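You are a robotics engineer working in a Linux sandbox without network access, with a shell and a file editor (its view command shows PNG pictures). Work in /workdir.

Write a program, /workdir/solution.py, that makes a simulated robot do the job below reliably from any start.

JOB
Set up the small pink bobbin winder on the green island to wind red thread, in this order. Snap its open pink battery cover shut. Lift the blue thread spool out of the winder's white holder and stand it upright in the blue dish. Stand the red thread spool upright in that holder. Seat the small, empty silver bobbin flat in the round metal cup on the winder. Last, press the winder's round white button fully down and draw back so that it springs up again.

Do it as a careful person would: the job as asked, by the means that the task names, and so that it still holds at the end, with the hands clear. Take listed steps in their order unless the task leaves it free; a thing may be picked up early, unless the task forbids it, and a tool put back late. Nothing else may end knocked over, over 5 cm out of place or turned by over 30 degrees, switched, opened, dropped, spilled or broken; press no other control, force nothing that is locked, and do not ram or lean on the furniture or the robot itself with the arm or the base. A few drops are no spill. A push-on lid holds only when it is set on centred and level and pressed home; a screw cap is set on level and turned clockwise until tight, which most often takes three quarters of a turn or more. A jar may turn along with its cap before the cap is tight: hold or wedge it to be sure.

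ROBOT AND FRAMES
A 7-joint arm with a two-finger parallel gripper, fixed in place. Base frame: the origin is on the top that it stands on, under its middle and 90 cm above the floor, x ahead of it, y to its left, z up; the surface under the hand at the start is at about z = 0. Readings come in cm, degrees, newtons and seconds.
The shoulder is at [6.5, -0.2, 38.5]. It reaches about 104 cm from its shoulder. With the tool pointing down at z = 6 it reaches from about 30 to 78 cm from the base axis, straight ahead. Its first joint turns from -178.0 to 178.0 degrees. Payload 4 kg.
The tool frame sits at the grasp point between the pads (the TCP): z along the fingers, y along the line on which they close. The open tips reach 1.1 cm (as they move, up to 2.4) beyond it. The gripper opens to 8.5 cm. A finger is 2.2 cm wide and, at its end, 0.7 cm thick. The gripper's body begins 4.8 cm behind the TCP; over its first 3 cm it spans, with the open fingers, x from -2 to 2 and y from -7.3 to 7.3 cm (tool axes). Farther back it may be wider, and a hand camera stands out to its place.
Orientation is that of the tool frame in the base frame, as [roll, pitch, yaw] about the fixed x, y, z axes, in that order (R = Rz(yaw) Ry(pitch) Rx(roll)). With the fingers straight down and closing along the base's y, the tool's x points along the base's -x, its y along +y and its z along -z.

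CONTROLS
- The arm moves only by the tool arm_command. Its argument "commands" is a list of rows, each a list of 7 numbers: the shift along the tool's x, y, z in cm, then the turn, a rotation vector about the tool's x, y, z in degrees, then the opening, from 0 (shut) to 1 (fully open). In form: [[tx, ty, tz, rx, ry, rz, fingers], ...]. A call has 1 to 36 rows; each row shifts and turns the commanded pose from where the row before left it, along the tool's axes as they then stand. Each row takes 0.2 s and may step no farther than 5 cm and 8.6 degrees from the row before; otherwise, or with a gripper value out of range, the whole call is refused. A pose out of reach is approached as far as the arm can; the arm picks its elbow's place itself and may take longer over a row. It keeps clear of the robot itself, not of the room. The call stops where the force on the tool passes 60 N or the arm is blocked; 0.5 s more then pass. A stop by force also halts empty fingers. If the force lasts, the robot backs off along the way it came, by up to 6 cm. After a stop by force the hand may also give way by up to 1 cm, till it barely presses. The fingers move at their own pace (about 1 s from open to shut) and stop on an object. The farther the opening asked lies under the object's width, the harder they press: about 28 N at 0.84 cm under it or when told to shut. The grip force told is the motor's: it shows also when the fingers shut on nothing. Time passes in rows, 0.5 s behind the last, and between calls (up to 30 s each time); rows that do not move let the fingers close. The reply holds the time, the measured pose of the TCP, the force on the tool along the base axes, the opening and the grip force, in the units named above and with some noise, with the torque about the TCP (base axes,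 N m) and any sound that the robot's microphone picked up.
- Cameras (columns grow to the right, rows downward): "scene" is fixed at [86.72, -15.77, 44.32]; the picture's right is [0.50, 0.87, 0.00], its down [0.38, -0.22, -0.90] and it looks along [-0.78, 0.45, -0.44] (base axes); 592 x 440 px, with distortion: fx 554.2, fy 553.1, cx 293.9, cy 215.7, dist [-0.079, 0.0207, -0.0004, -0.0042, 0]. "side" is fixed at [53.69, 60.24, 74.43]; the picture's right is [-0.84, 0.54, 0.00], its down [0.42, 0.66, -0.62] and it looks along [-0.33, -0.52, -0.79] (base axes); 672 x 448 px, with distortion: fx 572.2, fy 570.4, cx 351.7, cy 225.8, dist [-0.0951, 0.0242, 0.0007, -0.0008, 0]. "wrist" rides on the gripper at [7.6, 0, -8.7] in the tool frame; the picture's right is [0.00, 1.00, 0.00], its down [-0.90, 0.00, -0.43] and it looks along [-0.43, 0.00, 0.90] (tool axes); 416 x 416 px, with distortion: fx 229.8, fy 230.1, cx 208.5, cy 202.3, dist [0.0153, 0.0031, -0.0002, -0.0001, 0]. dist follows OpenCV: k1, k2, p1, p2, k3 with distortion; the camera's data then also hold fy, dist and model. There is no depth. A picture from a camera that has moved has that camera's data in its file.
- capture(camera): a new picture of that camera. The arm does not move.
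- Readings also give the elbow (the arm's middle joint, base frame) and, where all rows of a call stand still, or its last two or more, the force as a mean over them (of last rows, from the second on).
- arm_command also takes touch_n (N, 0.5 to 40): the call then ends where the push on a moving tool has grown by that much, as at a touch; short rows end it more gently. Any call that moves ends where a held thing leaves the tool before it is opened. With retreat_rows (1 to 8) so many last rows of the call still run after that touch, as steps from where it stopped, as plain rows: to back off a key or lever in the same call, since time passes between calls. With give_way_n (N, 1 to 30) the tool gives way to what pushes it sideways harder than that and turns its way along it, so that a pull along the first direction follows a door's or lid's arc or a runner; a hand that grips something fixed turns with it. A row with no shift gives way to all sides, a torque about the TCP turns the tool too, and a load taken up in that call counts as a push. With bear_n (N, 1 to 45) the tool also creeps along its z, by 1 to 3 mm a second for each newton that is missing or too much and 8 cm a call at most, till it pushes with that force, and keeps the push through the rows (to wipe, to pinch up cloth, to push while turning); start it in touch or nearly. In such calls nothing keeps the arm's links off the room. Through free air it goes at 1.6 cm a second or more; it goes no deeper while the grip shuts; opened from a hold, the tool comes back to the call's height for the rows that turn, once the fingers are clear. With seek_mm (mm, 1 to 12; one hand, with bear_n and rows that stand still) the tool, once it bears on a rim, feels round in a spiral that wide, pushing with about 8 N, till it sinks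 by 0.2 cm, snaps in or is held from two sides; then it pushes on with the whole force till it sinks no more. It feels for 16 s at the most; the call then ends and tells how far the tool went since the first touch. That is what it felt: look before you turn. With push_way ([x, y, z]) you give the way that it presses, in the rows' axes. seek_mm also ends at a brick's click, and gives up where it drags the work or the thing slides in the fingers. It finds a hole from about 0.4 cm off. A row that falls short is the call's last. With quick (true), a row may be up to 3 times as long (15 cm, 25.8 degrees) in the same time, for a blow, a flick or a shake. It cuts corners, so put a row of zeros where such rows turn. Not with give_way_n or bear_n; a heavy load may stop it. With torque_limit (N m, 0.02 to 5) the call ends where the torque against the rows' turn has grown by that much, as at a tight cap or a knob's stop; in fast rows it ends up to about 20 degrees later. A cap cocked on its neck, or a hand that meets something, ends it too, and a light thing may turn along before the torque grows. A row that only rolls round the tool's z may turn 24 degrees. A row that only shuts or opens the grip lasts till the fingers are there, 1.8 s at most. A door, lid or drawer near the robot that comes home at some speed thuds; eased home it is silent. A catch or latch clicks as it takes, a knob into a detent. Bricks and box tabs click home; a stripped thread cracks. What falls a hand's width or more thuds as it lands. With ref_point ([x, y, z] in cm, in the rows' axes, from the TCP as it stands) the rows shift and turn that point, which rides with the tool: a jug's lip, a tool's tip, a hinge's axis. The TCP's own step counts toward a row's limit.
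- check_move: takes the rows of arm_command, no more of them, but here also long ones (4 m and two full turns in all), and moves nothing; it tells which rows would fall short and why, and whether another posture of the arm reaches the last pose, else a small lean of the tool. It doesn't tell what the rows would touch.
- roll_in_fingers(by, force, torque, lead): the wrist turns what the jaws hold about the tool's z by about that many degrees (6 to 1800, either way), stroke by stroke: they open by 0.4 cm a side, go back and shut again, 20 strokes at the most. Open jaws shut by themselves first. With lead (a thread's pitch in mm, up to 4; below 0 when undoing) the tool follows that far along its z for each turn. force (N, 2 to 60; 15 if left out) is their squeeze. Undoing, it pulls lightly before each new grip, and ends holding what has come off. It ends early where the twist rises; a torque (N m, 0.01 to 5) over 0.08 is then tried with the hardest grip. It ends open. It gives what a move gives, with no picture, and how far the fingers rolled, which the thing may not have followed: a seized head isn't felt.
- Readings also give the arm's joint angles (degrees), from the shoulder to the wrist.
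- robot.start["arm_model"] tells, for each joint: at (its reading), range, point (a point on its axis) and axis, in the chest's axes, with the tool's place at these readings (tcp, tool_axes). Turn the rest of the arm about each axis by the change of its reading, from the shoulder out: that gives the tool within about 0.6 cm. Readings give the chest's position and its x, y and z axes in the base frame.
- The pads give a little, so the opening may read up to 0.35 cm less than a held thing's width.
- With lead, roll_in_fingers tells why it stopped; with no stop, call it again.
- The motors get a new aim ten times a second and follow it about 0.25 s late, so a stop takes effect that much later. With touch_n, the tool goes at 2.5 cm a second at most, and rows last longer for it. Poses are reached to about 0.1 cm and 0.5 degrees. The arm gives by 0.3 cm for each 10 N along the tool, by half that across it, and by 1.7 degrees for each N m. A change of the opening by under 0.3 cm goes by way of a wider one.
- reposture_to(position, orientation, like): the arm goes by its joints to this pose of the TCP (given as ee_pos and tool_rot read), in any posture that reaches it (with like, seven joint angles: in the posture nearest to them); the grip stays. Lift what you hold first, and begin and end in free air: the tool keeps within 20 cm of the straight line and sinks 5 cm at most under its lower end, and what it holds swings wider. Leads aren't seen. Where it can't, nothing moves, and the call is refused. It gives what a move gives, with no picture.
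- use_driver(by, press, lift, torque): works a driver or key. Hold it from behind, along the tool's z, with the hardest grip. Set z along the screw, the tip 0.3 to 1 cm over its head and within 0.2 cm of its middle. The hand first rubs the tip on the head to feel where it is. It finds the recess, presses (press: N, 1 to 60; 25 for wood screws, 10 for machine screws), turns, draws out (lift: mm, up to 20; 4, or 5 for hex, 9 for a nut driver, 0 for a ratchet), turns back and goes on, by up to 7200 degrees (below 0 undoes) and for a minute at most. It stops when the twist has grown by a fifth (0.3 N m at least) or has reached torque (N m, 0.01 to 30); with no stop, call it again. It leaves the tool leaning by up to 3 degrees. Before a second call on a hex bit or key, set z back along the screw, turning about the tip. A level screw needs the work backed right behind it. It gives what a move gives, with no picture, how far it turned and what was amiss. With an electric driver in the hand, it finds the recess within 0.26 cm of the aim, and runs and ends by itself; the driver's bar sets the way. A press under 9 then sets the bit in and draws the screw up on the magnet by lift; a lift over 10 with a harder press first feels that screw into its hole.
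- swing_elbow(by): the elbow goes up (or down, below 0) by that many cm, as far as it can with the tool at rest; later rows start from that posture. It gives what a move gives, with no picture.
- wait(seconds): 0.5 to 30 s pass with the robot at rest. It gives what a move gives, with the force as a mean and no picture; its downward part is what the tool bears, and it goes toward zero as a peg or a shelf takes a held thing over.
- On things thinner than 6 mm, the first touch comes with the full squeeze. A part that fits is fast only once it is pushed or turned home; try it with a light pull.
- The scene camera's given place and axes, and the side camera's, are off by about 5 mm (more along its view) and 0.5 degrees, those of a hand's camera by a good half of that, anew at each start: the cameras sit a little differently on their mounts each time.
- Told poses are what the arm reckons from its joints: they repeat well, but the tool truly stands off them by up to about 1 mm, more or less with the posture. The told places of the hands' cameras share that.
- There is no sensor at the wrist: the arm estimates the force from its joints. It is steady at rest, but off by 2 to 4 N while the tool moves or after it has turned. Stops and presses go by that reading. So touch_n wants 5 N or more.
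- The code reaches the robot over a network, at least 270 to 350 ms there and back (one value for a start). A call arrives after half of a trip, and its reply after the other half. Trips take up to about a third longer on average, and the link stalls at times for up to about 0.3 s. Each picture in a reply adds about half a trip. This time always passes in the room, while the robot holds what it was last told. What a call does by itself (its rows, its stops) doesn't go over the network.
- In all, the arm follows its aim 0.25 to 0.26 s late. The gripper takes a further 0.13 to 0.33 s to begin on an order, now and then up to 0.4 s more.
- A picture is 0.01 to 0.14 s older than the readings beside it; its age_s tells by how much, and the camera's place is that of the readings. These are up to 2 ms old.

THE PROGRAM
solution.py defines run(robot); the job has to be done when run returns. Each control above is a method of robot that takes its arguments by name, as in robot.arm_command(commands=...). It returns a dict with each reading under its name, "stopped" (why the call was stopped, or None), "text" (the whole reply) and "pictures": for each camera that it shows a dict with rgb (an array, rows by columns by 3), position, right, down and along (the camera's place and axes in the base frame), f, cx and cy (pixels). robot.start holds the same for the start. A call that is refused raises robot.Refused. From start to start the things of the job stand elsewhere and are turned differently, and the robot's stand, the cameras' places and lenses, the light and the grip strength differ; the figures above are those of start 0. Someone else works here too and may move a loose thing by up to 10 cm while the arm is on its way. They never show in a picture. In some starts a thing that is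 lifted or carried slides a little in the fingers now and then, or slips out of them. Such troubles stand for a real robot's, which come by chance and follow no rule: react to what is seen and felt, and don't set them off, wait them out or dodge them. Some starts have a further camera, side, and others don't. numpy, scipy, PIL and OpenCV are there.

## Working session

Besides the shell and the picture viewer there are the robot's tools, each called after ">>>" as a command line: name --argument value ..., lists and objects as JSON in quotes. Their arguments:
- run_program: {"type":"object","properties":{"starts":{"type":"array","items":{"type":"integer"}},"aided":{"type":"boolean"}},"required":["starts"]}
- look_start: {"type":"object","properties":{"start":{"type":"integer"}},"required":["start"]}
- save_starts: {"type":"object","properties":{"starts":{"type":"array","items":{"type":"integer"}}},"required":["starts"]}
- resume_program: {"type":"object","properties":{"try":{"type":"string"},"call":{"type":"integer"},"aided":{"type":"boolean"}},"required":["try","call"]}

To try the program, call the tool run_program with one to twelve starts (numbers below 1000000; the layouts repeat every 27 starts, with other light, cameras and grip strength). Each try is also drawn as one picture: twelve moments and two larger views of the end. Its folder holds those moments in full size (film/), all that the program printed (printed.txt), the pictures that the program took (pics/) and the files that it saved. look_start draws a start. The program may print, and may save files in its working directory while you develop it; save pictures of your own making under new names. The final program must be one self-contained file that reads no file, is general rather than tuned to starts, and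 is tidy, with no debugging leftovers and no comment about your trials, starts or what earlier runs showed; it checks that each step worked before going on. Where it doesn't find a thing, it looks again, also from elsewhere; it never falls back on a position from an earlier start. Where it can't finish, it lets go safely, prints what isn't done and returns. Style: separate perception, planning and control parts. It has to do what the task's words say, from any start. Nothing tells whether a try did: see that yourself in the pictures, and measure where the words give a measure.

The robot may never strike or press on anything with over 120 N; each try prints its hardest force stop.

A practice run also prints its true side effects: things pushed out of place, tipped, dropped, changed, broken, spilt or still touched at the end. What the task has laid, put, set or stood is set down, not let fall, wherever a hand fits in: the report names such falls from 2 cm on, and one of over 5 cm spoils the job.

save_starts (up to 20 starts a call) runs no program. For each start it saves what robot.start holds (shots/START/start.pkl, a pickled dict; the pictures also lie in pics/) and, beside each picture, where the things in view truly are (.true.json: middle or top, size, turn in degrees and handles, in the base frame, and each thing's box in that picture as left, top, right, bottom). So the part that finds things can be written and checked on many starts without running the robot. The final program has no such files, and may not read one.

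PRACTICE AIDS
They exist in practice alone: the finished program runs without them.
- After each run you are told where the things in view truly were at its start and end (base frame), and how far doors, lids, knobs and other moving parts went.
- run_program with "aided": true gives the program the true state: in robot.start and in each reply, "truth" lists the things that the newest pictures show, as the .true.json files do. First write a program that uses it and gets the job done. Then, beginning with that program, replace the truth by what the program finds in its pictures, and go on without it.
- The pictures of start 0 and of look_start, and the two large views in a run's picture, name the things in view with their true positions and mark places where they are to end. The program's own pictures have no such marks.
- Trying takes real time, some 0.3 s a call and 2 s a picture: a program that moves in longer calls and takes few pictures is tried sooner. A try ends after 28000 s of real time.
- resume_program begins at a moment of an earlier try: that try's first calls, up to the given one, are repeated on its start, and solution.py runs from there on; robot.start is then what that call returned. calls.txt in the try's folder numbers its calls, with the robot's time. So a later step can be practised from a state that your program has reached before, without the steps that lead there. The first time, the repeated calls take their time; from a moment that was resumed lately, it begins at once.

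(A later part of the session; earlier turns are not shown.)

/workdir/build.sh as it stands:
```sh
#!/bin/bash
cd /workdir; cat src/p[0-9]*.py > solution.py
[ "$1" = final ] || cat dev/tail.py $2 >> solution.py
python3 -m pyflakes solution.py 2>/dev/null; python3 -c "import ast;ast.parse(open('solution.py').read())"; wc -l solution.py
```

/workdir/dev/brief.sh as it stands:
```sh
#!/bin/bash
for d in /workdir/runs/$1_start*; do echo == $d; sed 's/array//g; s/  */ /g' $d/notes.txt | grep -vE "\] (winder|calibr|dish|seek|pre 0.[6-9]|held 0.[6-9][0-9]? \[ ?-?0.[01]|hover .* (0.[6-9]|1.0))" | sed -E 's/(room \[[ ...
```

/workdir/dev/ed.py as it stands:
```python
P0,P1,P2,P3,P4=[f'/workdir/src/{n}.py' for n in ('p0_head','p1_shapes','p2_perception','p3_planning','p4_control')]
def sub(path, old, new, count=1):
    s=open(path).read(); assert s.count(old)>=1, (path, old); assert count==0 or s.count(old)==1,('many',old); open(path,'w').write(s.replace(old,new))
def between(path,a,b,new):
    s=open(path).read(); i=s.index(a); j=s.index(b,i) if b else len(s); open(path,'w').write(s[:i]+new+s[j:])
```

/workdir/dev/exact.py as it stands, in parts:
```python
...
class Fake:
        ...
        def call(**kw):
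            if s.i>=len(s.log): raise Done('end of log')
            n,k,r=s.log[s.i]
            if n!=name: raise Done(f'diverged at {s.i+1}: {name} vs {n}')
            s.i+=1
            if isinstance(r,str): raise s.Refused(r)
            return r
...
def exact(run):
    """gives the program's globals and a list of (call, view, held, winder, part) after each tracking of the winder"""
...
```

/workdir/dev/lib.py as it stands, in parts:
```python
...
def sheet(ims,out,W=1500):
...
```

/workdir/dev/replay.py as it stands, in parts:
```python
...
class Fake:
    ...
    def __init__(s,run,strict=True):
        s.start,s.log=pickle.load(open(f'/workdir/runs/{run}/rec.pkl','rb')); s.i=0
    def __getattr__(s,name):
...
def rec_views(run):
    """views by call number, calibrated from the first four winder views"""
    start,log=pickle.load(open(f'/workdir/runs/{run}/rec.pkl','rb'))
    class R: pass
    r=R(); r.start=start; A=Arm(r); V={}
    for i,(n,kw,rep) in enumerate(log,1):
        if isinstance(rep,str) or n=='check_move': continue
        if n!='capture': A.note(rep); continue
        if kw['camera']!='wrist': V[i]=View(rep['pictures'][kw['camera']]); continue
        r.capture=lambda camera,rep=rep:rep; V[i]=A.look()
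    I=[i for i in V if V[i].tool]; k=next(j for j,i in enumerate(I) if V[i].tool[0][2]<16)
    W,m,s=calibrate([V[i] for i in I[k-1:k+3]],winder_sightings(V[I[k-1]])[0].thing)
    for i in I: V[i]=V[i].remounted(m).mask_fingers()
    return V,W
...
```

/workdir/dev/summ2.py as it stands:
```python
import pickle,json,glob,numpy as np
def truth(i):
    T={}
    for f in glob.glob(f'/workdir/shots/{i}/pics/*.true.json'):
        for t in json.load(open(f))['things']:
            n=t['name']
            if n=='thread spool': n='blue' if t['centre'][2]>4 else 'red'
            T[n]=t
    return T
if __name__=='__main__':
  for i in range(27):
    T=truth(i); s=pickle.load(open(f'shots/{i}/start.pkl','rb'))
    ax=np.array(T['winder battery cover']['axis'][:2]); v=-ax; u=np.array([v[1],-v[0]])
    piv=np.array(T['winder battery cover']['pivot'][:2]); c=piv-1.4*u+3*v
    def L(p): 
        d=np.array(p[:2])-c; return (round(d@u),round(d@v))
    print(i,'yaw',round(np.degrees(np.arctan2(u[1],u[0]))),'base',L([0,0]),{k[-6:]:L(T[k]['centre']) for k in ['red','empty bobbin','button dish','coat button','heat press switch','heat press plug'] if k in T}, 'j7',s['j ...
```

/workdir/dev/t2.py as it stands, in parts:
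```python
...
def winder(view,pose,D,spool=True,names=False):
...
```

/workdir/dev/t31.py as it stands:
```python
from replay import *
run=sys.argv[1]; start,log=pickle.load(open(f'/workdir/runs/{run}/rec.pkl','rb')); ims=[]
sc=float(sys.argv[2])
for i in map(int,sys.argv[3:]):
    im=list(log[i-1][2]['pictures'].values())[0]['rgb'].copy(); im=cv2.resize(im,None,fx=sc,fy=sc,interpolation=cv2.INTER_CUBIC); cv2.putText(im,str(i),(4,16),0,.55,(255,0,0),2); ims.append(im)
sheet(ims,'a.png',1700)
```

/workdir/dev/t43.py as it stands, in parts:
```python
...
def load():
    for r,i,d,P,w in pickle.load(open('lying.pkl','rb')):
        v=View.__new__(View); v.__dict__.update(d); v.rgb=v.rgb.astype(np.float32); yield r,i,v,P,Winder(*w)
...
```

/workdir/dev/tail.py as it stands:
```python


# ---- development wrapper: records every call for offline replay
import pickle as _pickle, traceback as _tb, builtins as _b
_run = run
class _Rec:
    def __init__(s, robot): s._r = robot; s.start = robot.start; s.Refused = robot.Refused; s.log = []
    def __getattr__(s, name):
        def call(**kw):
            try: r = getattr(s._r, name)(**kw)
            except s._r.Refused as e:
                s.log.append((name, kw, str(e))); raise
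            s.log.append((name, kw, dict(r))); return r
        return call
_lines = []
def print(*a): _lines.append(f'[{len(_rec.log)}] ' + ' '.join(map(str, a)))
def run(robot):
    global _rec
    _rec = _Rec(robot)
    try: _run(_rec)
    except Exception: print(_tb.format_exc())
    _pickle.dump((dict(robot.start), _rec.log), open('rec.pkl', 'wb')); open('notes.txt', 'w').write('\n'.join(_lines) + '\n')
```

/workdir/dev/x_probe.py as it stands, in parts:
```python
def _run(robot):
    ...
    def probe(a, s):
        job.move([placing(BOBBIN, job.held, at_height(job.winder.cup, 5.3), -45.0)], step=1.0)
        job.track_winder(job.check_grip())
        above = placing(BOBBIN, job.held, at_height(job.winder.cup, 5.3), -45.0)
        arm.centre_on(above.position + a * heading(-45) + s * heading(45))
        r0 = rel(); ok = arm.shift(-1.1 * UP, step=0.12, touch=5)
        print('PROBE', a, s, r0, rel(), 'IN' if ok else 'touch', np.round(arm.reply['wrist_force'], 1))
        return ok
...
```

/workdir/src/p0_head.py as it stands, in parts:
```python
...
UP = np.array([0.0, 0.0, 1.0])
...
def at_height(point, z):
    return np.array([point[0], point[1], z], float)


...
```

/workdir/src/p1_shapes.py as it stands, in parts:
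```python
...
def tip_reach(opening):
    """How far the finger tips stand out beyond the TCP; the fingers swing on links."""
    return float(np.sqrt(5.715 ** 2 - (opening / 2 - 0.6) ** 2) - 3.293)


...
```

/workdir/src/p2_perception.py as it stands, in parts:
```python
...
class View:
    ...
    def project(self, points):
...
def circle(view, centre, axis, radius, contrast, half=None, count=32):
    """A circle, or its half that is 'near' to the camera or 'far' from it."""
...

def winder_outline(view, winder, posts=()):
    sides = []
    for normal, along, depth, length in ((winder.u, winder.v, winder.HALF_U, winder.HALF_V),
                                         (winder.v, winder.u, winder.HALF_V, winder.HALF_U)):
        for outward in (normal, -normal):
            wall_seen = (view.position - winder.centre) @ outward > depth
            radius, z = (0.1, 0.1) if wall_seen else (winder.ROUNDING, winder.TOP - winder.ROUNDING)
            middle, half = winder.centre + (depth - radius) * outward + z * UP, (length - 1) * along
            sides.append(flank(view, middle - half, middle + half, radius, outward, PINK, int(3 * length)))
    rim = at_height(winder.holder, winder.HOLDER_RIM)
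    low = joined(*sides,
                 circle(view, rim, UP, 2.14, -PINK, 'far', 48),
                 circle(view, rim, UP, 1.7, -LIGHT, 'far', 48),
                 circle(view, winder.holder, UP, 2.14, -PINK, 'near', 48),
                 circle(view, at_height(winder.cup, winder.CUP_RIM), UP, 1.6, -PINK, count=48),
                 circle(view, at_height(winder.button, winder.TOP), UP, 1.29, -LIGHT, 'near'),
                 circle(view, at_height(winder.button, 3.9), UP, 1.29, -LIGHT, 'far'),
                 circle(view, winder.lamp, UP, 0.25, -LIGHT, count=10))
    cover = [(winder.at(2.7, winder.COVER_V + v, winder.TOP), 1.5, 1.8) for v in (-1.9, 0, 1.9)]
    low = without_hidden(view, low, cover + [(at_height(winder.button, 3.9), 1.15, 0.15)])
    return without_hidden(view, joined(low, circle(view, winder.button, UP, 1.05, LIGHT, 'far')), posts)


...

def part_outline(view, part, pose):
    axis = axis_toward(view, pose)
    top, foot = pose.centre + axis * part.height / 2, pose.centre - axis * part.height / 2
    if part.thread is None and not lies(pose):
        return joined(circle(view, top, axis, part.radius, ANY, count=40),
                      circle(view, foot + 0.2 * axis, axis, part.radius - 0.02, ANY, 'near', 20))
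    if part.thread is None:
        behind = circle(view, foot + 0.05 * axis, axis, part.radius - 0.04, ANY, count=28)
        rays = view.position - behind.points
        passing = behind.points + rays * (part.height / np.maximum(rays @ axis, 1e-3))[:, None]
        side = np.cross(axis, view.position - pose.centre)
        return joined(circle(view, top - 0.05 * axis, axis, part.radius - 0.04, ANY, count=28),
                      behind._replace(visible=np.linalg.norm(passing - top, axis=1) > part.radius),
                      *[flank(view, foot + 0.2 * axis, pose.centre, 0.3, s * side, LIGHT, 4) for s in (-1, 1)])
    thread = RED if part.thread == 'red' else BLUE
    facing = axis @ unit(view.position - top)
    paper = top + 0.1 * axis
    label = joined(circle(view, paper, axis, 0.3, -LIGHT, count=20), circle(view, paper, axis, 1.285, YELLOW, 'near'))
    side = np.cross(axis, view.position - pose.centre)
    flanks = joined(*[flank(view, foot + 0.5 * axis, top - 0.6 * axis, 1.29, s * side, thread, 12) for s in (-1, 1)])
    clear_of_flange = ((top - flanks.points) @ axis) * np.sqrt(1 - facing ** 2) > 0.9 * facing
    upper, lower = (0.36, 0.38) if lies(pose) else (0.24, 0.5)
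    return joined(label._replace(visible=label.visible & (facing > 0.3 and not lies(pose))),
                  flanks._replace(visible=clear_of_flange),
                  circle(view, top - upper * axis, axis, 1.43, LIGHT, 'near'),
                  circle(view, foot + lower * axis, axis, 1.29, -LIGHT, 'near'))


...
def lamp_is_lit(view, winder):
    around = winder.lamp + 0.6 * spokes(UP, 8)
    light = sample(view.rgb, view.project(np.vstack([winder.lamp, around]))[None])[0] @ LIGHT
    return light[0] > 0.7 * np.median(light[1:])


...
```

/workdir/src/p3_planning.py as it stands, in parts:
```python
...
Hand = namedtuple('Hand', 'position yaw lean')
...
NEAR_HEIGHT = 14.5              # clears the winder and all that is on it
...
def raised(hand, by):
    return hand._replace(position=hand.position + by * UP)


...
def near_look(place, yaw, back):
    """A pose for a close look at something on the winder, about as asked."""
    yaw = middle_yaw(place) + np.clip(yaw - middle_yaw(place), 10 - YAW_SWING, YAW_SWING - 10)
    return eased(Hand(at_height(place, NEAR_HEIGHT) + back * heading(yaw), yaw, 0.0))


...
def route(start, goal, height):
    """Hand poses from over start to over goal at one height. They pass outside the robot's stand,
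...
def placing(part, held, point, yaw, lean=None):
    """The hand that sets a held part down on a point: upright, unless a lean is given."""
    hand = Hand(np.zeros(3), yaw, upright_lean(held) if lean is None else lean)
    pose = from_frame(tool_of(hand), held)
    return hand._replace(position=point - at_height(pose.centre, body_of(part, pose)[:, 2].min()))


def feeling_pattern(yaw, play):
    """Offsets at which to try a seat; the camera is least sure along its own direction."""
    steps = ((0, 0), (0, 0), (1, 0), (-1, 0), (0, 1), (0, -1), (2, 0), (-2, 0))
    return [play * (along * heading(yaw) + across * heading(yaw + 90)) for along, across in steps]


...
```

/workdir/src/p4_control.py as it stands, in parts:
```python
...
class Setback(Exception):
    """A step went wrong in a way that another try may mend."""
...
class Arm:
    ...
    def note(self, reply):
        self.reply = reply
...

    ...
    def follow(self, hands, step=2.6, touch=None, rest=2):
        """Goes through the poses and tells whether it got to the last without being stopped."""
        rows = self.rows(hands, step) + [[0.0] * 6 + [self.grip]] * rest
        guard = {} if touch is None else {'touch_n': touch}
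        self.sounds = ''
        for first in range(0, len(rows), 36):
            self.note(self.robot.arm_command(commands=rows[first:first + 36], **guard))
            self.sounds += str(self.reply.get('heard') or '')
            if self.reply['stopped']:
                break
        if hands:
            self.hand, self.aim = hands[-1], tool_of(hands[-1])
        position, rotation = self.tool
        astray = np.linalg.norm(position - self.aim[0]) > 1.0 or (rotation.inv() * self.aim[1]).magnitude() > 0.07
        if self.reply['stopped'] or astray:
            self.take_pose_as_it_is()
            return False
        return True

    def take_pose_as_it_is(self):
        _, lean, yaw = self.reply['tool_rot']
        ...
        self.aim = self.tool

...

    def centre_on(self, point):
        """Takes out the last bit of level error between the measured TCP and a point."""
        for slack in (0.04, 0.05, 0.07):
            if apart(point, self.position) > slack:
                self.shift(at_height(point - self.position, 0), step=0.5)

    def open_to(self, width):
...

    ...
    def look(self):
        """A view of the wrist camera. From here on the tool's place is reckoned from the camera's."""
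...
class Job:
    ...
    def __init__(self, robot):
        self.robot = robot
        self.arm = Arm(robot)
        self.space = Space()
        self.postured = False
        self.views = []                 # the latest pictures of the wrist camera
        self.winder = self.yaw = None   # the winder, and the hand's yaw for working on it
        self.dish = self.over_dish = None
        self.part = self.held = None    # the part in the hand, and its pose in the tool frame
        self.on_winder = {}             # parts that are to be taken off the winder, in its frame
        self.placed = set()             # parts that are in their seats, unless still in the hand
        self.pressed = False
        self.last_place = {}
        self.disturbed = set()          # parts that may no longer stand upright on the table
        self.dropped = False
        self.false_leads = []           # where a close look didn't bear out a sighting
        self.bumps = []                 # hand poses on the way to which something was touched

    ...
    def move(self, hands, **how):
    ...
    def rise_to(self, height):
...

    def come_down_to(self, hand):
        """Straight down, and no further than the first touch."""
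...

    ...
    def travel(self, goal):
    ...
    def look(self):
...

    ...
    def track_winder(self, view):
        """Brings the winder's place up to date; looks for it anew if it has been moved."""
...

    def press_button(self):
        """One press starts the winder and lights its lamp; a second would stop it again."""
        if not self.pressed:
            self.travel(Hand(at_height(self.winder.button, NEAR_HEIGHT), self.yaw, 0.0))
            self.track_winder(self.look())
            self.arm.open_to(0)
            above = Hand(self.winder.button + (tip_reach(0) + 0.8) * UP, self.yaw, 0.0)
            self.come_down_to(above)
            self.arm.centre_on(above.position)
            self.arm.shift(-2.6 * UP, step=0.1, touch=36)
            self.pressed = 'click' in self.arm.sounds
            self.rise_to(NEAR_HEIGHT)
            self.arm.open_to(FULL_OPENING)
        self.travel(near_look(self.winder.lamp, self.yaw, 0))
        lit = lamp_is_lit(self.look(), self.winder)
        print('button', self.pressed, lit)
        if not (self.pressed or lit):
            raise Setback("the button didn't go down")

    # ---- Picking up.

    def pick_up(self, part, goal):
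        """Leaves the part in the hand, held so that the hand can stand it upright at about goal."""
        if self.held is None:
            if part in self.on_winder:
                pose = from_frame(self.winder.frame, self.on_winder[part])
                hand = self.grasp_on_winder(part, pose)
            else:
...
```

```bash
cd /workdir && cat > dev/t51.py <<'E'
from replay import *
import glob
ims=[]
for d in sorted(glob.glob('/workdir/runs/020_*')+glob.glob('/workdir/runs/016_*')+glob.glob('/workdir/runs/015_*')):
    start,log=pickle.load(open(d+'/rec.pkl','rb'))
    L=open(d+'/notes.txt').read()
    if 'button' not in L.split('Gave')[0]: continue
    i=max(k for k,(n,kw,r) in enumerate(log) if n=='capture')
    press=[(k+1,r['ee_pos'][2],round(float(np.linalg.norm(r['wrist_force']))),r.get('heard'),bool(r['stopped'])) for k,(n,kw,r) in enumerate(log) if n=='arm_command' and kw.get('touch_n',0)>25]
    print(d.split('/')[-1],press,[l for l in L.split('\n') if '] button' in l])
    im=log[i][2]['pictures']['wrist']['rgb'][130:300,120:300].copy(); cv2.putText(im,d.split('start')[-1],(4,16),0,.55,(255,0,0),2); ims.append(im)
sheet(ims,'a.png',1500)
E
cd dev && python3 t51.py; python3 - <<'E'
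import pickle
s,log=pickle.load(open('/workdir/runs/020_start48/rec.pkl','rb'))
print(log[195][2]['text'])
s,log=pickle.load(open('/workdir/runs/020_start41/rec.pkl','rb'))
print(log[162][2]['text'])
E
```

```text
015_start34 [(179, 6.16, 3, 'click', True)] ['[183] button True True']
015_start36 [(182, 6.19, 2, 'click', True)] ['[186] button True True']
015_start37 [(157, 6.2, 1, 'click', True)] ['[161] button True True']
015_start44 [(172, 6.21, 3, 'click', True)] ['[176] button True True']
015_start51 [(182, 6.17, 3, 'click', True)] ['[186] button True True']
015_start52 [(171, 6.16, 4, 'click', True)] ['[175] button True True']
015_start53 [(202, 6.18, 3, 'click', True)] ['[206] button True True']
016_start101 [(193, 6.15, 4, 'click', True)] ['[197] button True True']
016_start30 [(160, 6.18, 3, 'click', True)] ['[164] button True True']
016_start32 [(163, 6.19, 3, 'click', True)] ['[167] button True True']
016_start33 [(173, 6.17, 3, 'click', True)] ['[177] button True True']
016_start74 [(264, 6.21, 3, 'click', True)] ['[268] button True True']
020_start38 [(165, 6.2, 4, 'click', True)] ['[169] button True True']
020_start40 [(165, 6.16, 33, 'click', False)] ['[170] button True True']
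020_start41 [(163, 6.13, 35, 'click', False)] ['[169] button True False']
020_start48 [(196, 6.15, 4, 'click, click', True)] ['[200] button True False']
020_start54 [(169, 6.12, 34, 'click', False)] ['[174] button True True']
020_start56 [(153, 6.19, 3, 'click', True)] ['[157] button True True']
020_start62 [(208, 6.21, 4, 'click', True)] ['[212] button True True']
020_start64 [(170, 6.14, 32, 'click', False)] ['[175] button True True']
020_start69 [(176, 6.18, 4, 'click', True)] ['[181] button True True']
020_start70 [(186, 6.17, 35, 'click', False)] ['[191] button True True']
020_start73 [(181, 6.14, 2, 'click', True)] ['[185] button True True']
020_start79 [(184, 6.21, 3, 'click', True)] ['[188] button True True']
t: 425.7
ee_pos: [45.42, 4.16, 6.15]
tool_rot: [-179.9, 0.0, -89.9]
wrist_force: [-0.5, -0.4, 4.4]
mean force: [-7.27, -0.3, 35.21]
wrist_torque: [-0.01, -0.13, 0.01]
opening: 0.0
grasp_force: 16.6
joint angles: [51.8, 81.7, 81.5, 118.4, -86.7, 78.6, -24.2]
elbow: [32.59, 32.1, 43.89]
joints allow a turn about the tool's z of: [150.0, -200.0]
chest position: [0.03, -0.0, 38.45]
chest axes: [[1.0, 0.0, 0.0], [0.0, 1.0, 0.0], [0.0, 0.0, 1.0]]
heard: click, click
stopped in row 28: the force on the tool changed by as much as was asked; the commanded pose now lies on the row's line, as far along as the tool got
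t: 364.3
ee_pos: [45.42, 3.86, 6.13]
tool_rot: [179.6, -0.2, -90.4]
wrist_force: [-7.7, -0.8, 33.8]
mean force: [-7.85, -0.69, 33.89]
wrist_torque: [0.01, 0.1, 0.26]
opening: 0.0
grasp_force: 25.1
joint angles: [52.5, 92.3, 92.0, 118.0, -90.7, 92.8, -24.9]
elbow: [32.5, 32.59, 36.09]
joints allow a turn about the tool's z of: [150.0, -200.0]
chest position: [-0.03, -0.0, 38.48]
chest axes: [[1.0, 0.0, 0.0005], [0.0, 1.0, 0.0], [-0.0005, 0.0, 1.0]]
heard: click
```

View /workdir/dev/a.png

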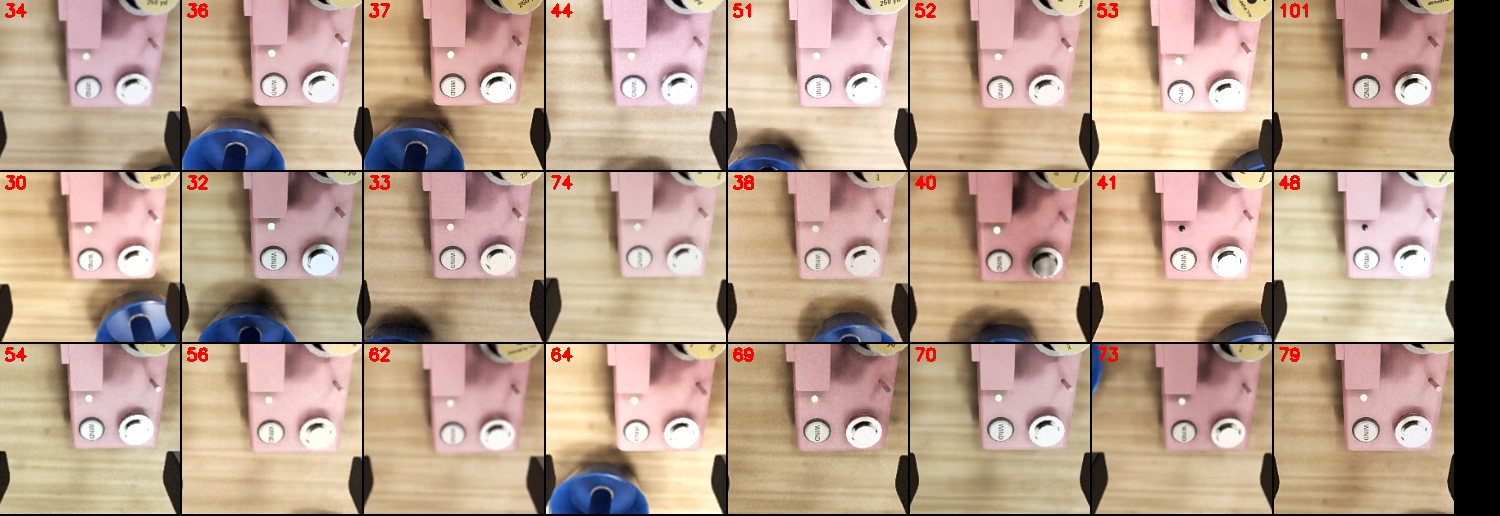

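```bash
cd /workdir && cat > /tmp/e2.py <<'E'
from ed import *
sub(P4,'''    def centre_on(self, point):
''','''    def tap(self, depth, force):
        """Presses down up to a force and draws back in the same call. Tells how many clicks were heard."""
        rows = self.rows([raised(self.hand, -depth)], 0.1) + [[0.0, 0.0, -1.0, 0.0, 0.0, 0.0, self.grip]] * 3
        self.note(self.robot.arm_command(commands=rows, touch_n=force, retreat_rows=3))
        self.take_pose_as_it_is()
        return str(self.reply.get('heard')).count('click')

    def centre_on(self, point):
''')
between(P4,'''    def press_button(self):''','''    # ---- Picking up.''','''    def press_button(self):
        """A press starts the winder and lights its lamp for a while; a second would stop it again."""
        if not self.started:
            self.travel(Hand(at_height(self.winder.button, NEAR_HEIGHT), self.yaw, 0.0))
            self.track_winder(self.look())
            self.arm.open_to(0)
            above = Hand(self.winder.button + (tip_reach(0) + 0.8) * UP, self.yaw, 0.0)
            self.come_down_to(above)
            self.arm.centre_on(above.position)
            self.started = self.arm.tap(2.6, 34) % 2 == 1
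        self.rise_to(NEAR_HEIGHT)
        self.arm.grip = 1.0
        self.move(route(self.arm.hand, near_look(self.winder.lamp, self.yaw, 0), NEAR_HEIGHT), rest=4)
        lit = lamp_is_lit(self.look(), self.winder)
        print('button', self.started, lit)
        if not (self.started or lit):
            raise Setback("the button didn't start the winder")

''')
sub(P4,"        self.pressed = False\n","        self.started = False\n")
sub(P3,"""    steps = ((0, 0), (0, 0), (1, 0), (-1, 0), (0, 1), (0, -1), (2, 0), (-2, 0))
""","""    steps = ((0, 0), (0, 0), (1, 0), (-1, 0), (0, 1), (0, -1), (2, 0), (-2, 0),
             (1, 1.4), (1, -1.4), (-1, 1.4), (-1, -1.4), (0, 2.2), (0, -2.2))
""")
E
cat dev/ed.py; PYTHONPATH=dev python3 /tmp/e2.py && ./build.sh && sed -n '/def press_button/,/Picking up/p' src/p4_control.py
for d in runs/01[0-6]_* runs/020_*; do echo -n "$(basename $d) "; grep -E "(bobbin|red spool) stopped" $d/notes.txt | sed -E 's/.*\] (r|b).* stopped/\1/; s/  */ /g' | tr '\n' ' '; echo; done | tail -32
```

```text
P0,P1,P2,P3,P4=[f'/workdir/src/{n}.py' for n in ('p0_head','p1_shapes','p2_perception','p3_planning','p4_control')]
def sub(path, old, new, count=1):
    s=open(path).read(); assert s.count(old)>=1, (path, old); assert count==0 or s.count(old)==1,('many',old); open(path,'w').write(s.replace(old,new))
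def between(path,a,b,new):
    s=open(path).read(); i=s.index(a); j=s.index(b,i) if b else len(s); open(path,'w').write(s[:i]+new+s[j:])
1866 solution.py
    def press_button(self):
        """A press starts the winder and lights its lamp for a while; a second would stop it again."""
        if not self.started:
            self.travel(Hand(at_height(self.winder.button, NEAR_HEIGHT), self.yaw, 0.0))
            self.track_winder(self.look())
            self.arm.open_to(0)
            above = Hand(self.winder.button + (tip_reach(0) + 0.8) * UP, self.yaw, 0.0)
            self.come_down_to(above)
            self.arm.centre_on(above.position)
            self.started = self.arm.tap(2.6, 34) % 2 == 1
        self.rise_to(NEAR_HEIGHT)
        self.arm.grip = 1.0
        self.move(route(self.arm.hand, near_look(self.winder.lamp, self.yaw, 0), NEAR_HEIGHT), rest=4)
        lit = lamp_is_lit(self.look(), self.winder)
        print('button', self.started, lit)
        if not (self.started or lit):
            raise Setback("the button didn't start the winder")

    # ---- Picking up.
014_start28 r [ 0.03 -0.01 0.04] b [-0.03 -0.02 0.02] 
014_start39 r [-0.02 -0.01 -0.01] b [0.05 0.03 0.05] 
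014_start42 r [0.02 0.04 0.03] b [-0.04 -0.04 0.01] 
014_start47 r [-0.01 -0.01 0.02] 
014_start49 r [-0.01 -0.06 0.03] b [ 0.06 -0. 0.04] 
014_start50 r [-0.02 -0.06 -0. ] b [-0.01 0.03 0.02] 
015_start34 r [ 0.02 -0.01 -0.01] b [ 0.04 -0.04 0.02] 
015_start36 r [0.06 0.04 0.03] b [0. 0.02 0.02] 
015_start37 r [ 0.04 -0.1 -0. ] b [-0.02 0.04 0.02] 
015_start44 r [-0.02 0.04 -0.03] b [0.02 0.01 0.01] 
015_start47 r [-0. -0.02 -0.02] 
015_start51 r [-0.02 0.03 0.02] b [ 0. -0.02 0.01] 
015_start52 r [ 0. -0.04 -0.03] b [ 0.03 -0.04 0.06] 
015_start53 r [-0.01 -0.02 -0.01] b [ 0.02 0. -0.06] 
016_start101 r [-0.07 0.01 0.02] b [-0. -0.01 -0.01] 
016_start30 r [ 0.04 -0.04 -0.03] b [0.05 0.02 0. ] 
016_start32 r [-0.03 0.1 0.05] b [ 0.04 -0.01 0. ] 
016_start33 r [-0.02 0.01 0.01] b [ 0.06 0.03 -0.01] 
016_start35 r [-0.04 0.02 0.05] 
016_start74 r [-0.06 0.02 0.19] b [-0.05 0.09 0.49] b [ 0.01 -0.08 0.02] 
020_start38 r [ 0.05 -0.06 0. ] b [ 0. -0.02 -0.03] 
020_start40 r [ 0. 0.06 -0.03] b [ 0.08 -0.01 0.05] 
020_start41 r [-0.05 0.04 -0.01] b [-0.05 -0.09 -0.03] 
020_start48 r [-0.03 -0. 0.04] b [0.06 0.13 0.48] b [0.03 0.1 0.52] b [ 0.03 -0.15 0.45] b [-0.01 0.13 0.5 ] b [0.19 0.03 0.47] b [-0.08 -0.08 -0.01] 
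020_start54 r [ 0.05 -0.02 0.01] b [0.02 0.05 0.17] 
020_start56 r [ 0.07 0.01 -0.01] b [-0.02 -0.01 0.09] 
020_start62 r [ 0.06 -0.02 0.02] b [0.04 0.1 0.02] 
020_start64 r [-0.03 -0.02 0.01] b [-0.03 0.01 -0.02] 
020_start69 r [ 0.03 0.03 -0. ] b [-0. -0.03 -0. ] 
020_start70 r [ 0.04 -0.01 -0.13] b [0.04 0.05 0.48] b [0.03 0.1 0.47] b [ 0.01 -0.09 0.47] b [0.03 0.15 0.47] b [ 0.23 -0.04 0.47] b [-0.07 -0.01 -0.02] 
020_start73 r [ 0.03 -0.05 0. ] b [-0.02 0.06 0.02] 
020_start79 r [-0.04 0.07 0.02] b [-0.04 -0.03 -0.01] 
```

```bash
cd /workdir/dev && cat lib.py | head -40; cat > t52.py <<'E'
from exact import *
from lib import draw, sheet
import cv2,sys
ims=[]
for run,calls in (('020_start48',(160,180)),('020_start70',(147,171)),('020_start41',(150,))):
    G,out,allv=exact(run)
    for i,view,held,w,part in out:
        if held is not None and part.name=='bobbin' and (i in calls or len(calls)==1 and view.tool[0][2]<9):
            c=view.project(w.cup); S=7; r=42
            x0,y0=int(c[0]-r),int(c[1]-r-10)
            im=cv2.resize(view.rgb.astype(np.uint8)[y0:y0+2*r,x0:x0+2*r],None,fx=S,fy=S,interpolation=cv2.INTER_CUBIC)
            pose=G['from_frame'](view.tool,held)
            for o,col in ((G['winder_outline'](view,w,[G['post_of'](part,pose)]),(0,255,0)),(G['part_outline'](view,part,pose),(255,0,0))):
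                for p in view.project(o.points[o.visible]): cv2.circle(im,(int((p[0]-x0+.5)*S),int((p[1]-y0+.5)*S)),2,col,-1)
            cv2.putText(im,f'{run[-2:]} {i}',(4,16),0,.55,(0,0,255),2); ims.append(im)
sheet(ims,'a.png',1800)
E
python3 t52.py
```

```text
import glob,pickle,sys,time
for f in sorted(glob.glob('/workdir/src/p[0-9]*.py')): exec(compile(open(f).read(),f,'exec'))
sys.path.insert(0,'/workdir/dev')
from summ2 import truth
def load(run,mount=None):
    L=pickle.load(open(f'/workdir/runs/{run}/log.pkl','rb'))
    for e in L:
        if e['cam']=='wrist':
            v=View(e['pic'],(np.array(e['pos']),Rotation.from_euler('xyz',e['rot'],degrees=True)),e['opening'])
            e['v']=v.remounted(np.zeros(6) if mount is None else mount).mask_fingers()
        else: e['v']=View(e['pic'])
    return L
def tw(L):
    for e in L:
        for t in e['truth']:
            if t['name']=='bobbin winder': return np.array([*t['centre'][:2],t['yaw']-90])
def draw(view,E,scale=3,box=None,reach=2,pad=10,text=''):
    im=cv2.resize(view.rgb.astype(np.uint8),None,fx=scale,fy=scale,interpolation=cv2.INTER_CUBIC)
    tg,n,w,seen=nearest_edges(view,E,reach); px=view.project(E.points)
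    for p,t,k,s in zip(px,tg,w,seen):
        if s: cv2.circle(im,tuple(np.round((p+.5)*scale-.5).astype(int).tolist()),1,(0,255,0) if k>0 and np.linalg.norm(p-t)<1 else (255,0,0),-1)
    if box is None:
        q=px[seen] if seen.any() else px; box=(*np.maximum(q.min(0)-pad,0).astype(int),*np.maximum(q.max(0)+pad,1).astype(int))
    im=im[box[1]*scale:box[3]*scale,box[0]*scale:box[2]*scale].copy()
    if text and im.size: cv2.putText(im,text,(2,12),0,.42,(0,0,255),1)
    return im
def sheet(ims,out,W=1500):
    from PIL import Image
    x=y=h=0; P=[]
    for im in ims:
        if im.size==0: continue
        if x+im.shape[1]>W: x=0;y+=h;h=0
        P.append((im,x,y)); x+=im.shape[1]+2; h=max(h,im.shape[0]+2)
    S=Image.new('RGB',(W,y+h))
    for im,x,y in P: S.paste(Image.fromarray(im),(x,y))
    S.save(out)
```

View /workdir/dev/a.png

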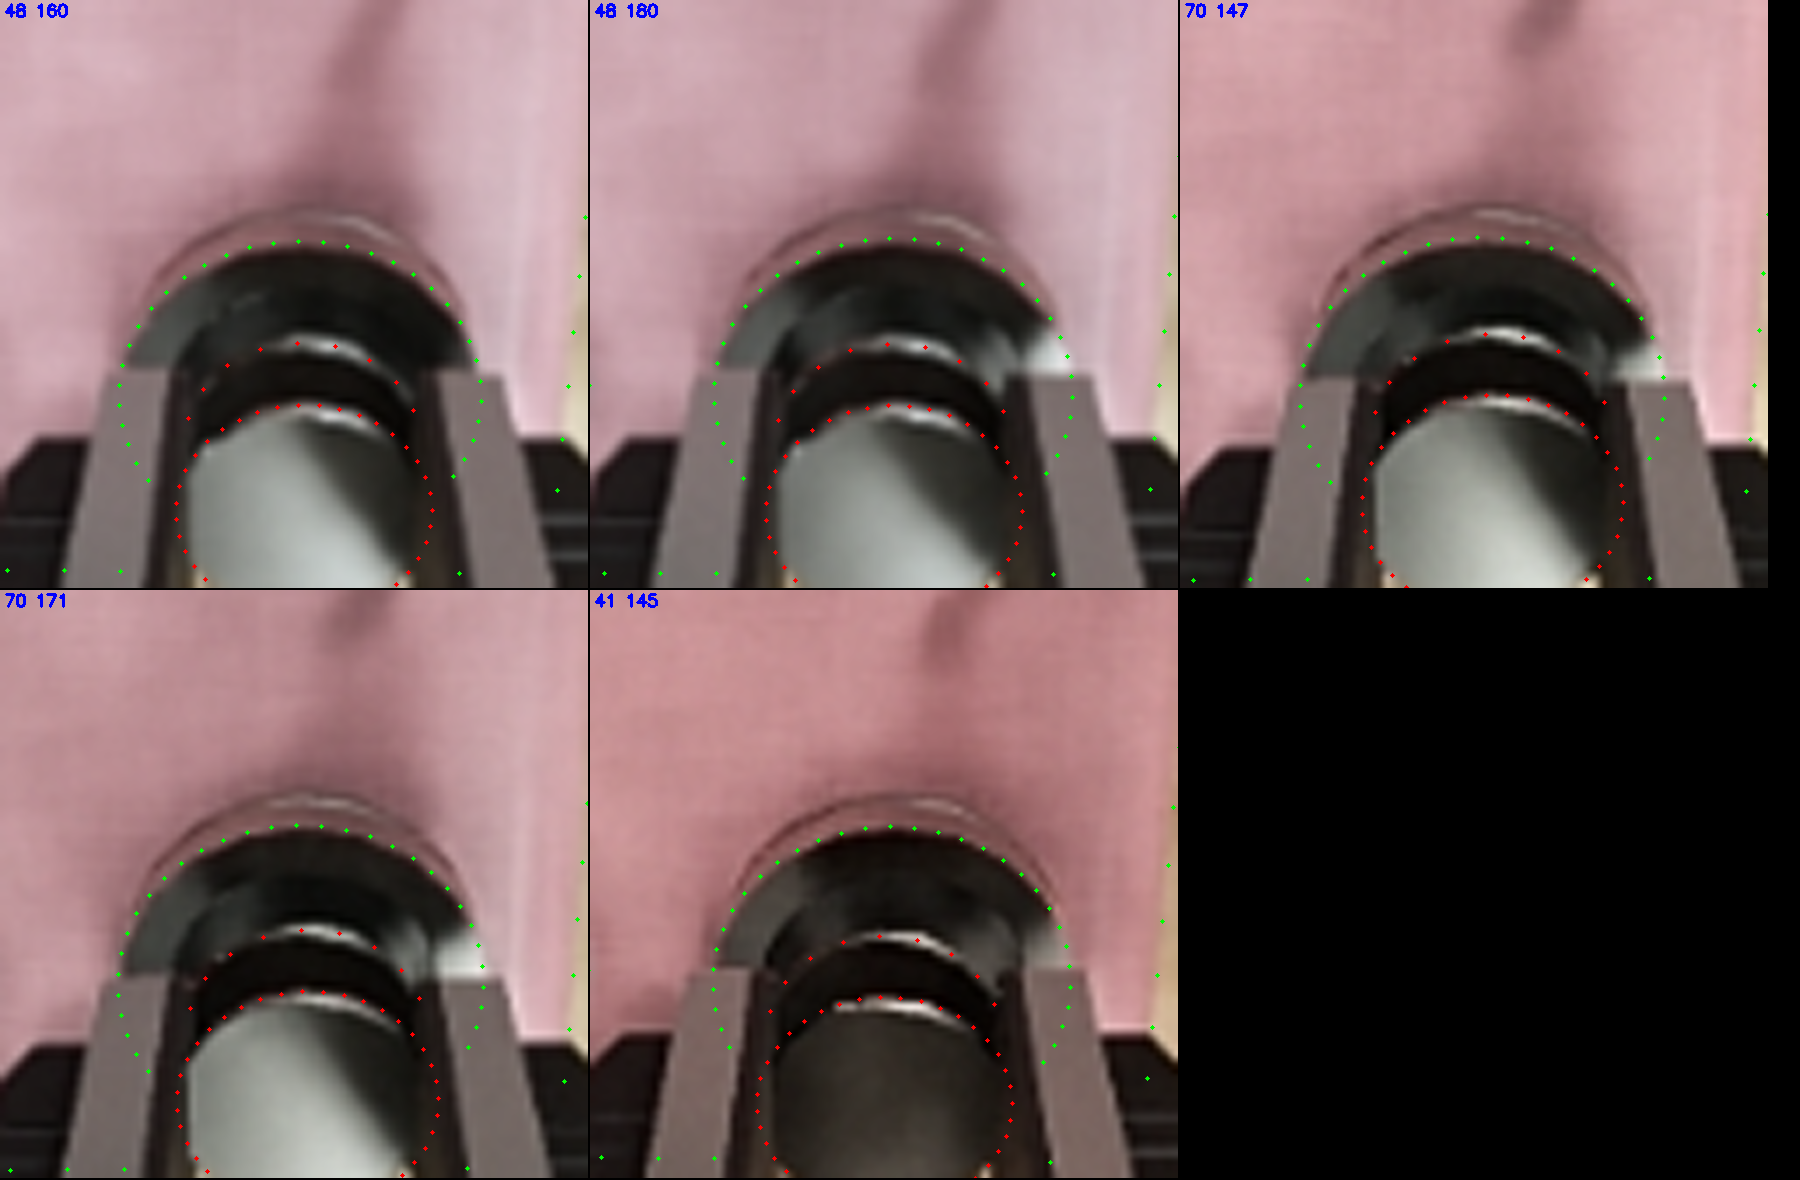

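>>> save_starts --starts '[203,517,1001,2500,5003,7777,10001,20011,45678,99999,123456,250000,333333,500001,654321,777777,888888,900001,987654,999999]'

```text
shots/203: start.pkl, pics/000_scene.true.json, pics/000_wrist.true.json, pics/000_side.true.json
shots/517: start.pkl, pics/000_scene.true.json, pics/000_wrist.true.json, pics/000_side.true.json
shots/1001: start.pkl, pics/000_scene.true.json, pics/000_wrist.true.json, pics/000_side.true.json
shots/2500: start.pkl, pics/000_scene.true.json, pics/000_wrist.true.json, pics/000_side.true.json
shots/5003: start.pkl, pics/000_scene.true.json, pics/000_wrist.true.json, pics/000_side.true.json
shots/7777: start.pkl, pics/000_scene.true.json, pics/000_wrist.true.json, pics/000_side.true.json
shots/10001: start.pkl, pics/000_scene.true.json, pics/000_wrist.true.json, pics/000_side.true.json
shots/20011: start.pkl, pics/000_scene.true.json, pics/000_wrist.true.json, pics/000_side.true.json
shots/45678: start.pkl, pics/000_scene.true.json, pics/000_wrist.true.json, pics/000_side.true.json
shots/99999: start.pkl, pics/000_scene.true.json, pics/000_wrist.true.json, pics/000_side.true.json
shots/123456: start.pkl, pics/000_scene.true.json, pics/000_wrist.true.json, pics/000_side.true.json
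shots/250000: start.pkl, pics/000_scene.true.json, pics/000_wrist.true.json, pics/000_side.true.json
shots/333333: start.pkl, pics/000_scene.true.json, pics/000_wrist.true.json, pics/000_side.true.json
shots/500001: start.pkl, pics/000_scene.true.json, pics/000_wrist.true.json, pics/000_side.true.json
shots/654321: start.pkl, pics/000_scene.true.json, pics/000_wrist.true.json, pics/000_side.true.json
shots/777777: start.pkl, pics/000_scene.true.json, pics/000_wrist.true.json, pics/000_side.true.json
shots/888888: start.pkl, pics/000_scene.true.json, pics/000_wrist.true.json, pics/000_side.true.json
shots/900001: start.pkl, pics/000_scene.true.json, pics/000_wrist.true.json, pics/000_side.true.json
shots/987654: start.pkl, pics/000_scene.true.json, pics/000_wrist.true.json, pics/000_side.true.json
shots/999999: start.pkl, pics/000_scene.true.json, pics/000_wrist.true.json, pics/000_side.true.json
```

```bash
cd /workdir && grep -l "isn't where it was" runs/*/notes.txt; grep -B4 -A4 "isn't where it was" runs/01[0-6]*/notes.txt | cut -c1-200 | sed 's/array//g' | head -30; cat runs/020_start62/printed.txt | head; grep -E "seek bobbin" runs/020_start62/notes.txt | cut -c1-170; du -sh runs shots; df -h . | tail -1
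```

```text
runs/011_start4/notes.txt
runs/015_start47/notes.txt
runs/011_start4/notes.txt-[138] seat bobbin [0.02 0.17 0.17] 13.3 0.68
runs/011_start4/notes.txt-[138] seat bobbin [0.17 0.21 0.29] 32.0 0.76
runs/011_start4/notes.txt-[138] Setback: the bobbin doesn't sit right.
runs/011_start4/notes.txt-[143] hover bobbin 0.04 [-0.01  0.04 -0.  ] -122 0.0
runs/011_start4/notes.txt:[143] Setback: the bobbin isn't where it was.
runs/011_start4/notes.txt-[178] located Pose(centre=([ 60.07030229, -26.38674391,   0.76142112]), axis=([ 0.00655166, -0.89660108,  0.44279068])) 0.6767676767676768
runs/011_start4/notes.txt-[187] Setback: the arm didn't get where it was sent (stopped in row 14: the force on the tool passed its limit at 78 N (the readings are from after the stop); the commanded p
runs/011_start4/notes.txt-[195] Setback: the arm didn't get where it was sent (out of reach).
runs/011_start4/notes.txt-[252] Setback: the arm didn't get where it was sent (stopped in row 13: the arm was blocked (forearm on something outside); the commanded pose is now the measured one).
--
runs/015_start47/notes.txt-[225] seek bobbin [ 5. 19.  1.] [(0.47, 0.52, ([ 7.6, 28. ,  1. ])), (0.18, 0.0, ([45.9,  0.1,  0.6]))]
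runs/015_start47/notes.txt-[229] located Pose(centre=([ 7.53556269, 27.98397896,  0.5909486 ]), axis=([ 0.61884993, -0.67329264,  0.40460078])) 0.6868686868686869
runs/015_start47/notes.txt-[240] room [(-47, -25.0, 0.7), (133, 0.0, -0.0), (-47, 0.0, -0.2), (133, -25.0, -2.5)]
runs/015_start47/notes.txt-[247] hover bobbin 0.0 [ 0.23  0.78 -0.  ] -47 -25.0
runs/015_start47/notes.txt:[247] Setback: the bobbin isn't where it was.
runs/015_start47/notes.txt-[256] seek bobbin [ 8. 28.  1.] [(0.23, 0.0, ([10.6, 11.8,  1. ])), (0.21, 0.0, ([10.1, 20.2,  0.6]))]
runs/015_start47/notes.txt-[260] seek bobbin [-32.  12.   1.] [(0.37, 0.0, ([-5.5, 23.8,  0.6])), (0.09, 0.0, ([-15.7,  11.4,   1. ]))]
runs/015_start47/notes.txt-[273] seek bobbin [-5. 24.  1.] [(0.54, 0.0, ([12.8, 18.2,  1. ])), (0.46, 0.19, ([23.6, 28.4,  1. ]))]
runs/015_start47/notes.txt-[276] seek bobbin [13. 18.  1.] [(0.77, 0.18, ([33.9,  9.1,  0.6])), (0.37, 0.46, ([23.6, 28.6,  0.6]))]
[119] seek bobbin [20. 31.  1.] [(0.39, 0.54, array([18.5, -3.8,  0.6])), (0.11, 0.21, array([20.3, 30.7,  0.6]))]
[123] seek bobbin [19. -4.  1.] [(0.85, 1.15, array([20.5, 30.5,  0.6])), (0.34, 0.49, array([19.1, -5.1,  0.6]))]
[129] seek bobbin [20. 31.  1.] [(0.74, 1.04, array([19.9, 30.7,  0.6])), (0.24, 0.24, array([-16.2,  25.5,   0.6]))]
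[154] seek bobbin [20. 31.  1.] [(0.6, 0.86, array([20.8, 29.8,  0.6])), (0.18, 0.31, array([28.2, 20.8,  4.2]))]
3.1G	runs
151M	shots
/dev/vda        252G  4.8G   77G   6% /
```

```bash
cd /workdir && python3 dev/t31.py 020_start62 1.3 119 $(grep -E "seek bobbin" runs/020_start62/notes.txt | sed -n 2p | sed -E 's/\[([0-9]+)\].*/\1/') 154 2>&1 | tail -3; ls a.png dev/a.png
```

```text
a.png
dev/a.png
```

```bash
cd /workdir && rm a.png && cd dev && python3 t31.py 020_start62 1.3 119 123 129
```

```text
(no output)
```

View /workdir/dev/a.png

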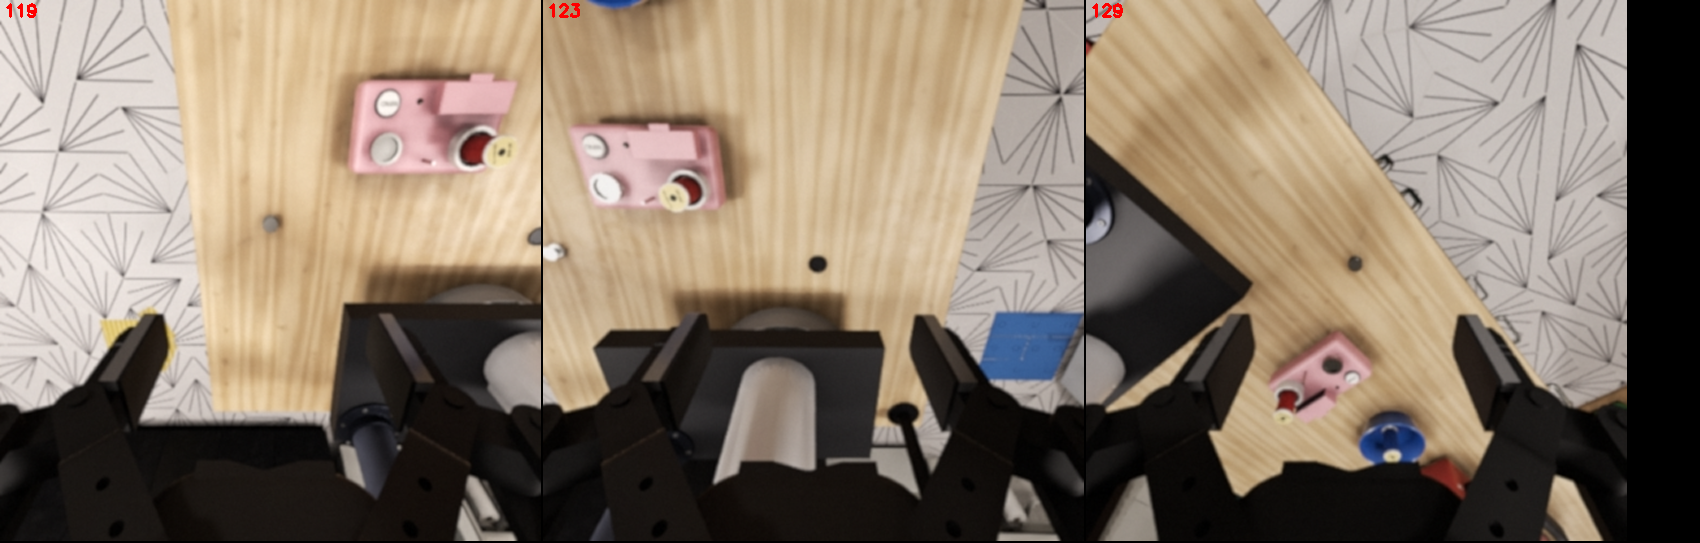

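```bash
cd /workdir/dev && cat replay.py | head -40; cat summ2.py | head -30
```

```text
from lib import *
import lib, traceback
class Done(BaseException): pass
class Fake:
    class Refused(Exception): pass
    def __init__(s,run,strict=True):
        s.start,s.log=pickle.load(open(f'/workdir/runs/{run}/rec.pkl','rb')); s.i=0
    def __getattr__(s,name):
        def call(**kw):
            if s.i>=len(s.log): raise Done('end of log')
            n,k,r=s.log[s.i]
            if n!=name: raise Done(f'diverged at {s.i+1}: {name} vs {n}')
            s.i+=1
            if isinstance(r,str): raise s.Refused(r)
            return r
        return call
def replay(run):
    f=Fake(run); lib.FAKE=f
    try: lib.run(f)
    except Done as e: print(e)
    except Exception: traceback.print_exc()
    return f
def rec_views(run):
    """views by call number, calibrated from the first four winder views"""
    start,log=pickle.load(open(f'/workdir/runs/{run}/rec.pkl','rb'))
    class R: pass
    r=R(); r.start=start; A=Arm(r); V={}
    for i,(n,kw,rep) in enumerate(log,1):
        if isinstance(rep,str) or n=='check_move': continue
        if n!='capture': A.note(rep); continue
        if kw['camera']!='wrist': V[i]=View(rep['pictures'][kw['camera']]); continue
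        r.capture=lambda camera,rep=rep:rep; V[i]=A.look()
    I=[i for i in V if V[i].tool]; k=next(j for j,i in enumerate(I) if V[i].tool[0][2]<16)
    W,m,s=calibrate([V[i] for i in I[k-1:k+3]],winder_sightings(V[I[k-1]])[0].thing)
    for i in I: V[i]=V[i].remounted(m).mask_fingers()
    return V,W
def hmap(space,c,span=30,marks=()):
    solid=np.logical_or.accumulate(space.taken[:,:,::-1],axis=2).sum(2)
    i,j=np.round(np.array(c[:2])-space.CORNER[:2]).astype(int); H=np.pad(solid,span,constant_values=23)[i:i+2*span+1,j:j+2*span+1]
    im=cv2.applyColorMap((H*11).astype(np.uint8),cv2.COLORMAP_JET)[::-1,::-1,::-1]; im=cv2.resize(im,None,fx=6,fy=6,interpolation=cv2.INTER_NEAREST)
import pickle,json,glob,numpy as np
def truth(i):
    T={}
    for f in glob.glob(f'/workdir/shots/{i}/pics/*.true.json'):
        for t in json.load(open(f))['things']:
            n=t['name']
            if n=='thread spool': n='blue' if t['centre'][2]>4 else 'red'
            T[n]=t
    return T
if __name__=='__main__':
  for i in range(27):
    T=truth(i); s=pickle.load(open(f'shots/{i}/start.pkl','rb'))
    ax=np.array(T['winder battery cover']['axis'][:2]); v=-ax; u=np.array([v[1],-v[0]])
    piv=np.array(T['winder battery cover']['pivot'][:2]); c=piv-1.4*u+3*v
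    def L(p): 
        d=np.array(p[:2])-c; return (round(d@u),round(d@v))
    print(i,'yaw',round(np.degrees(np.arctan2(u[1],u[0]))),'base',L([0,0]),{k[-6:]:L(T[k]['centre']) for k in ['red','empty bobbin','button dish','coat button','heat press switch','heat press plug'] if k in T}, 'j7',s['joint angles'][0],s['joint angles'][6])
```

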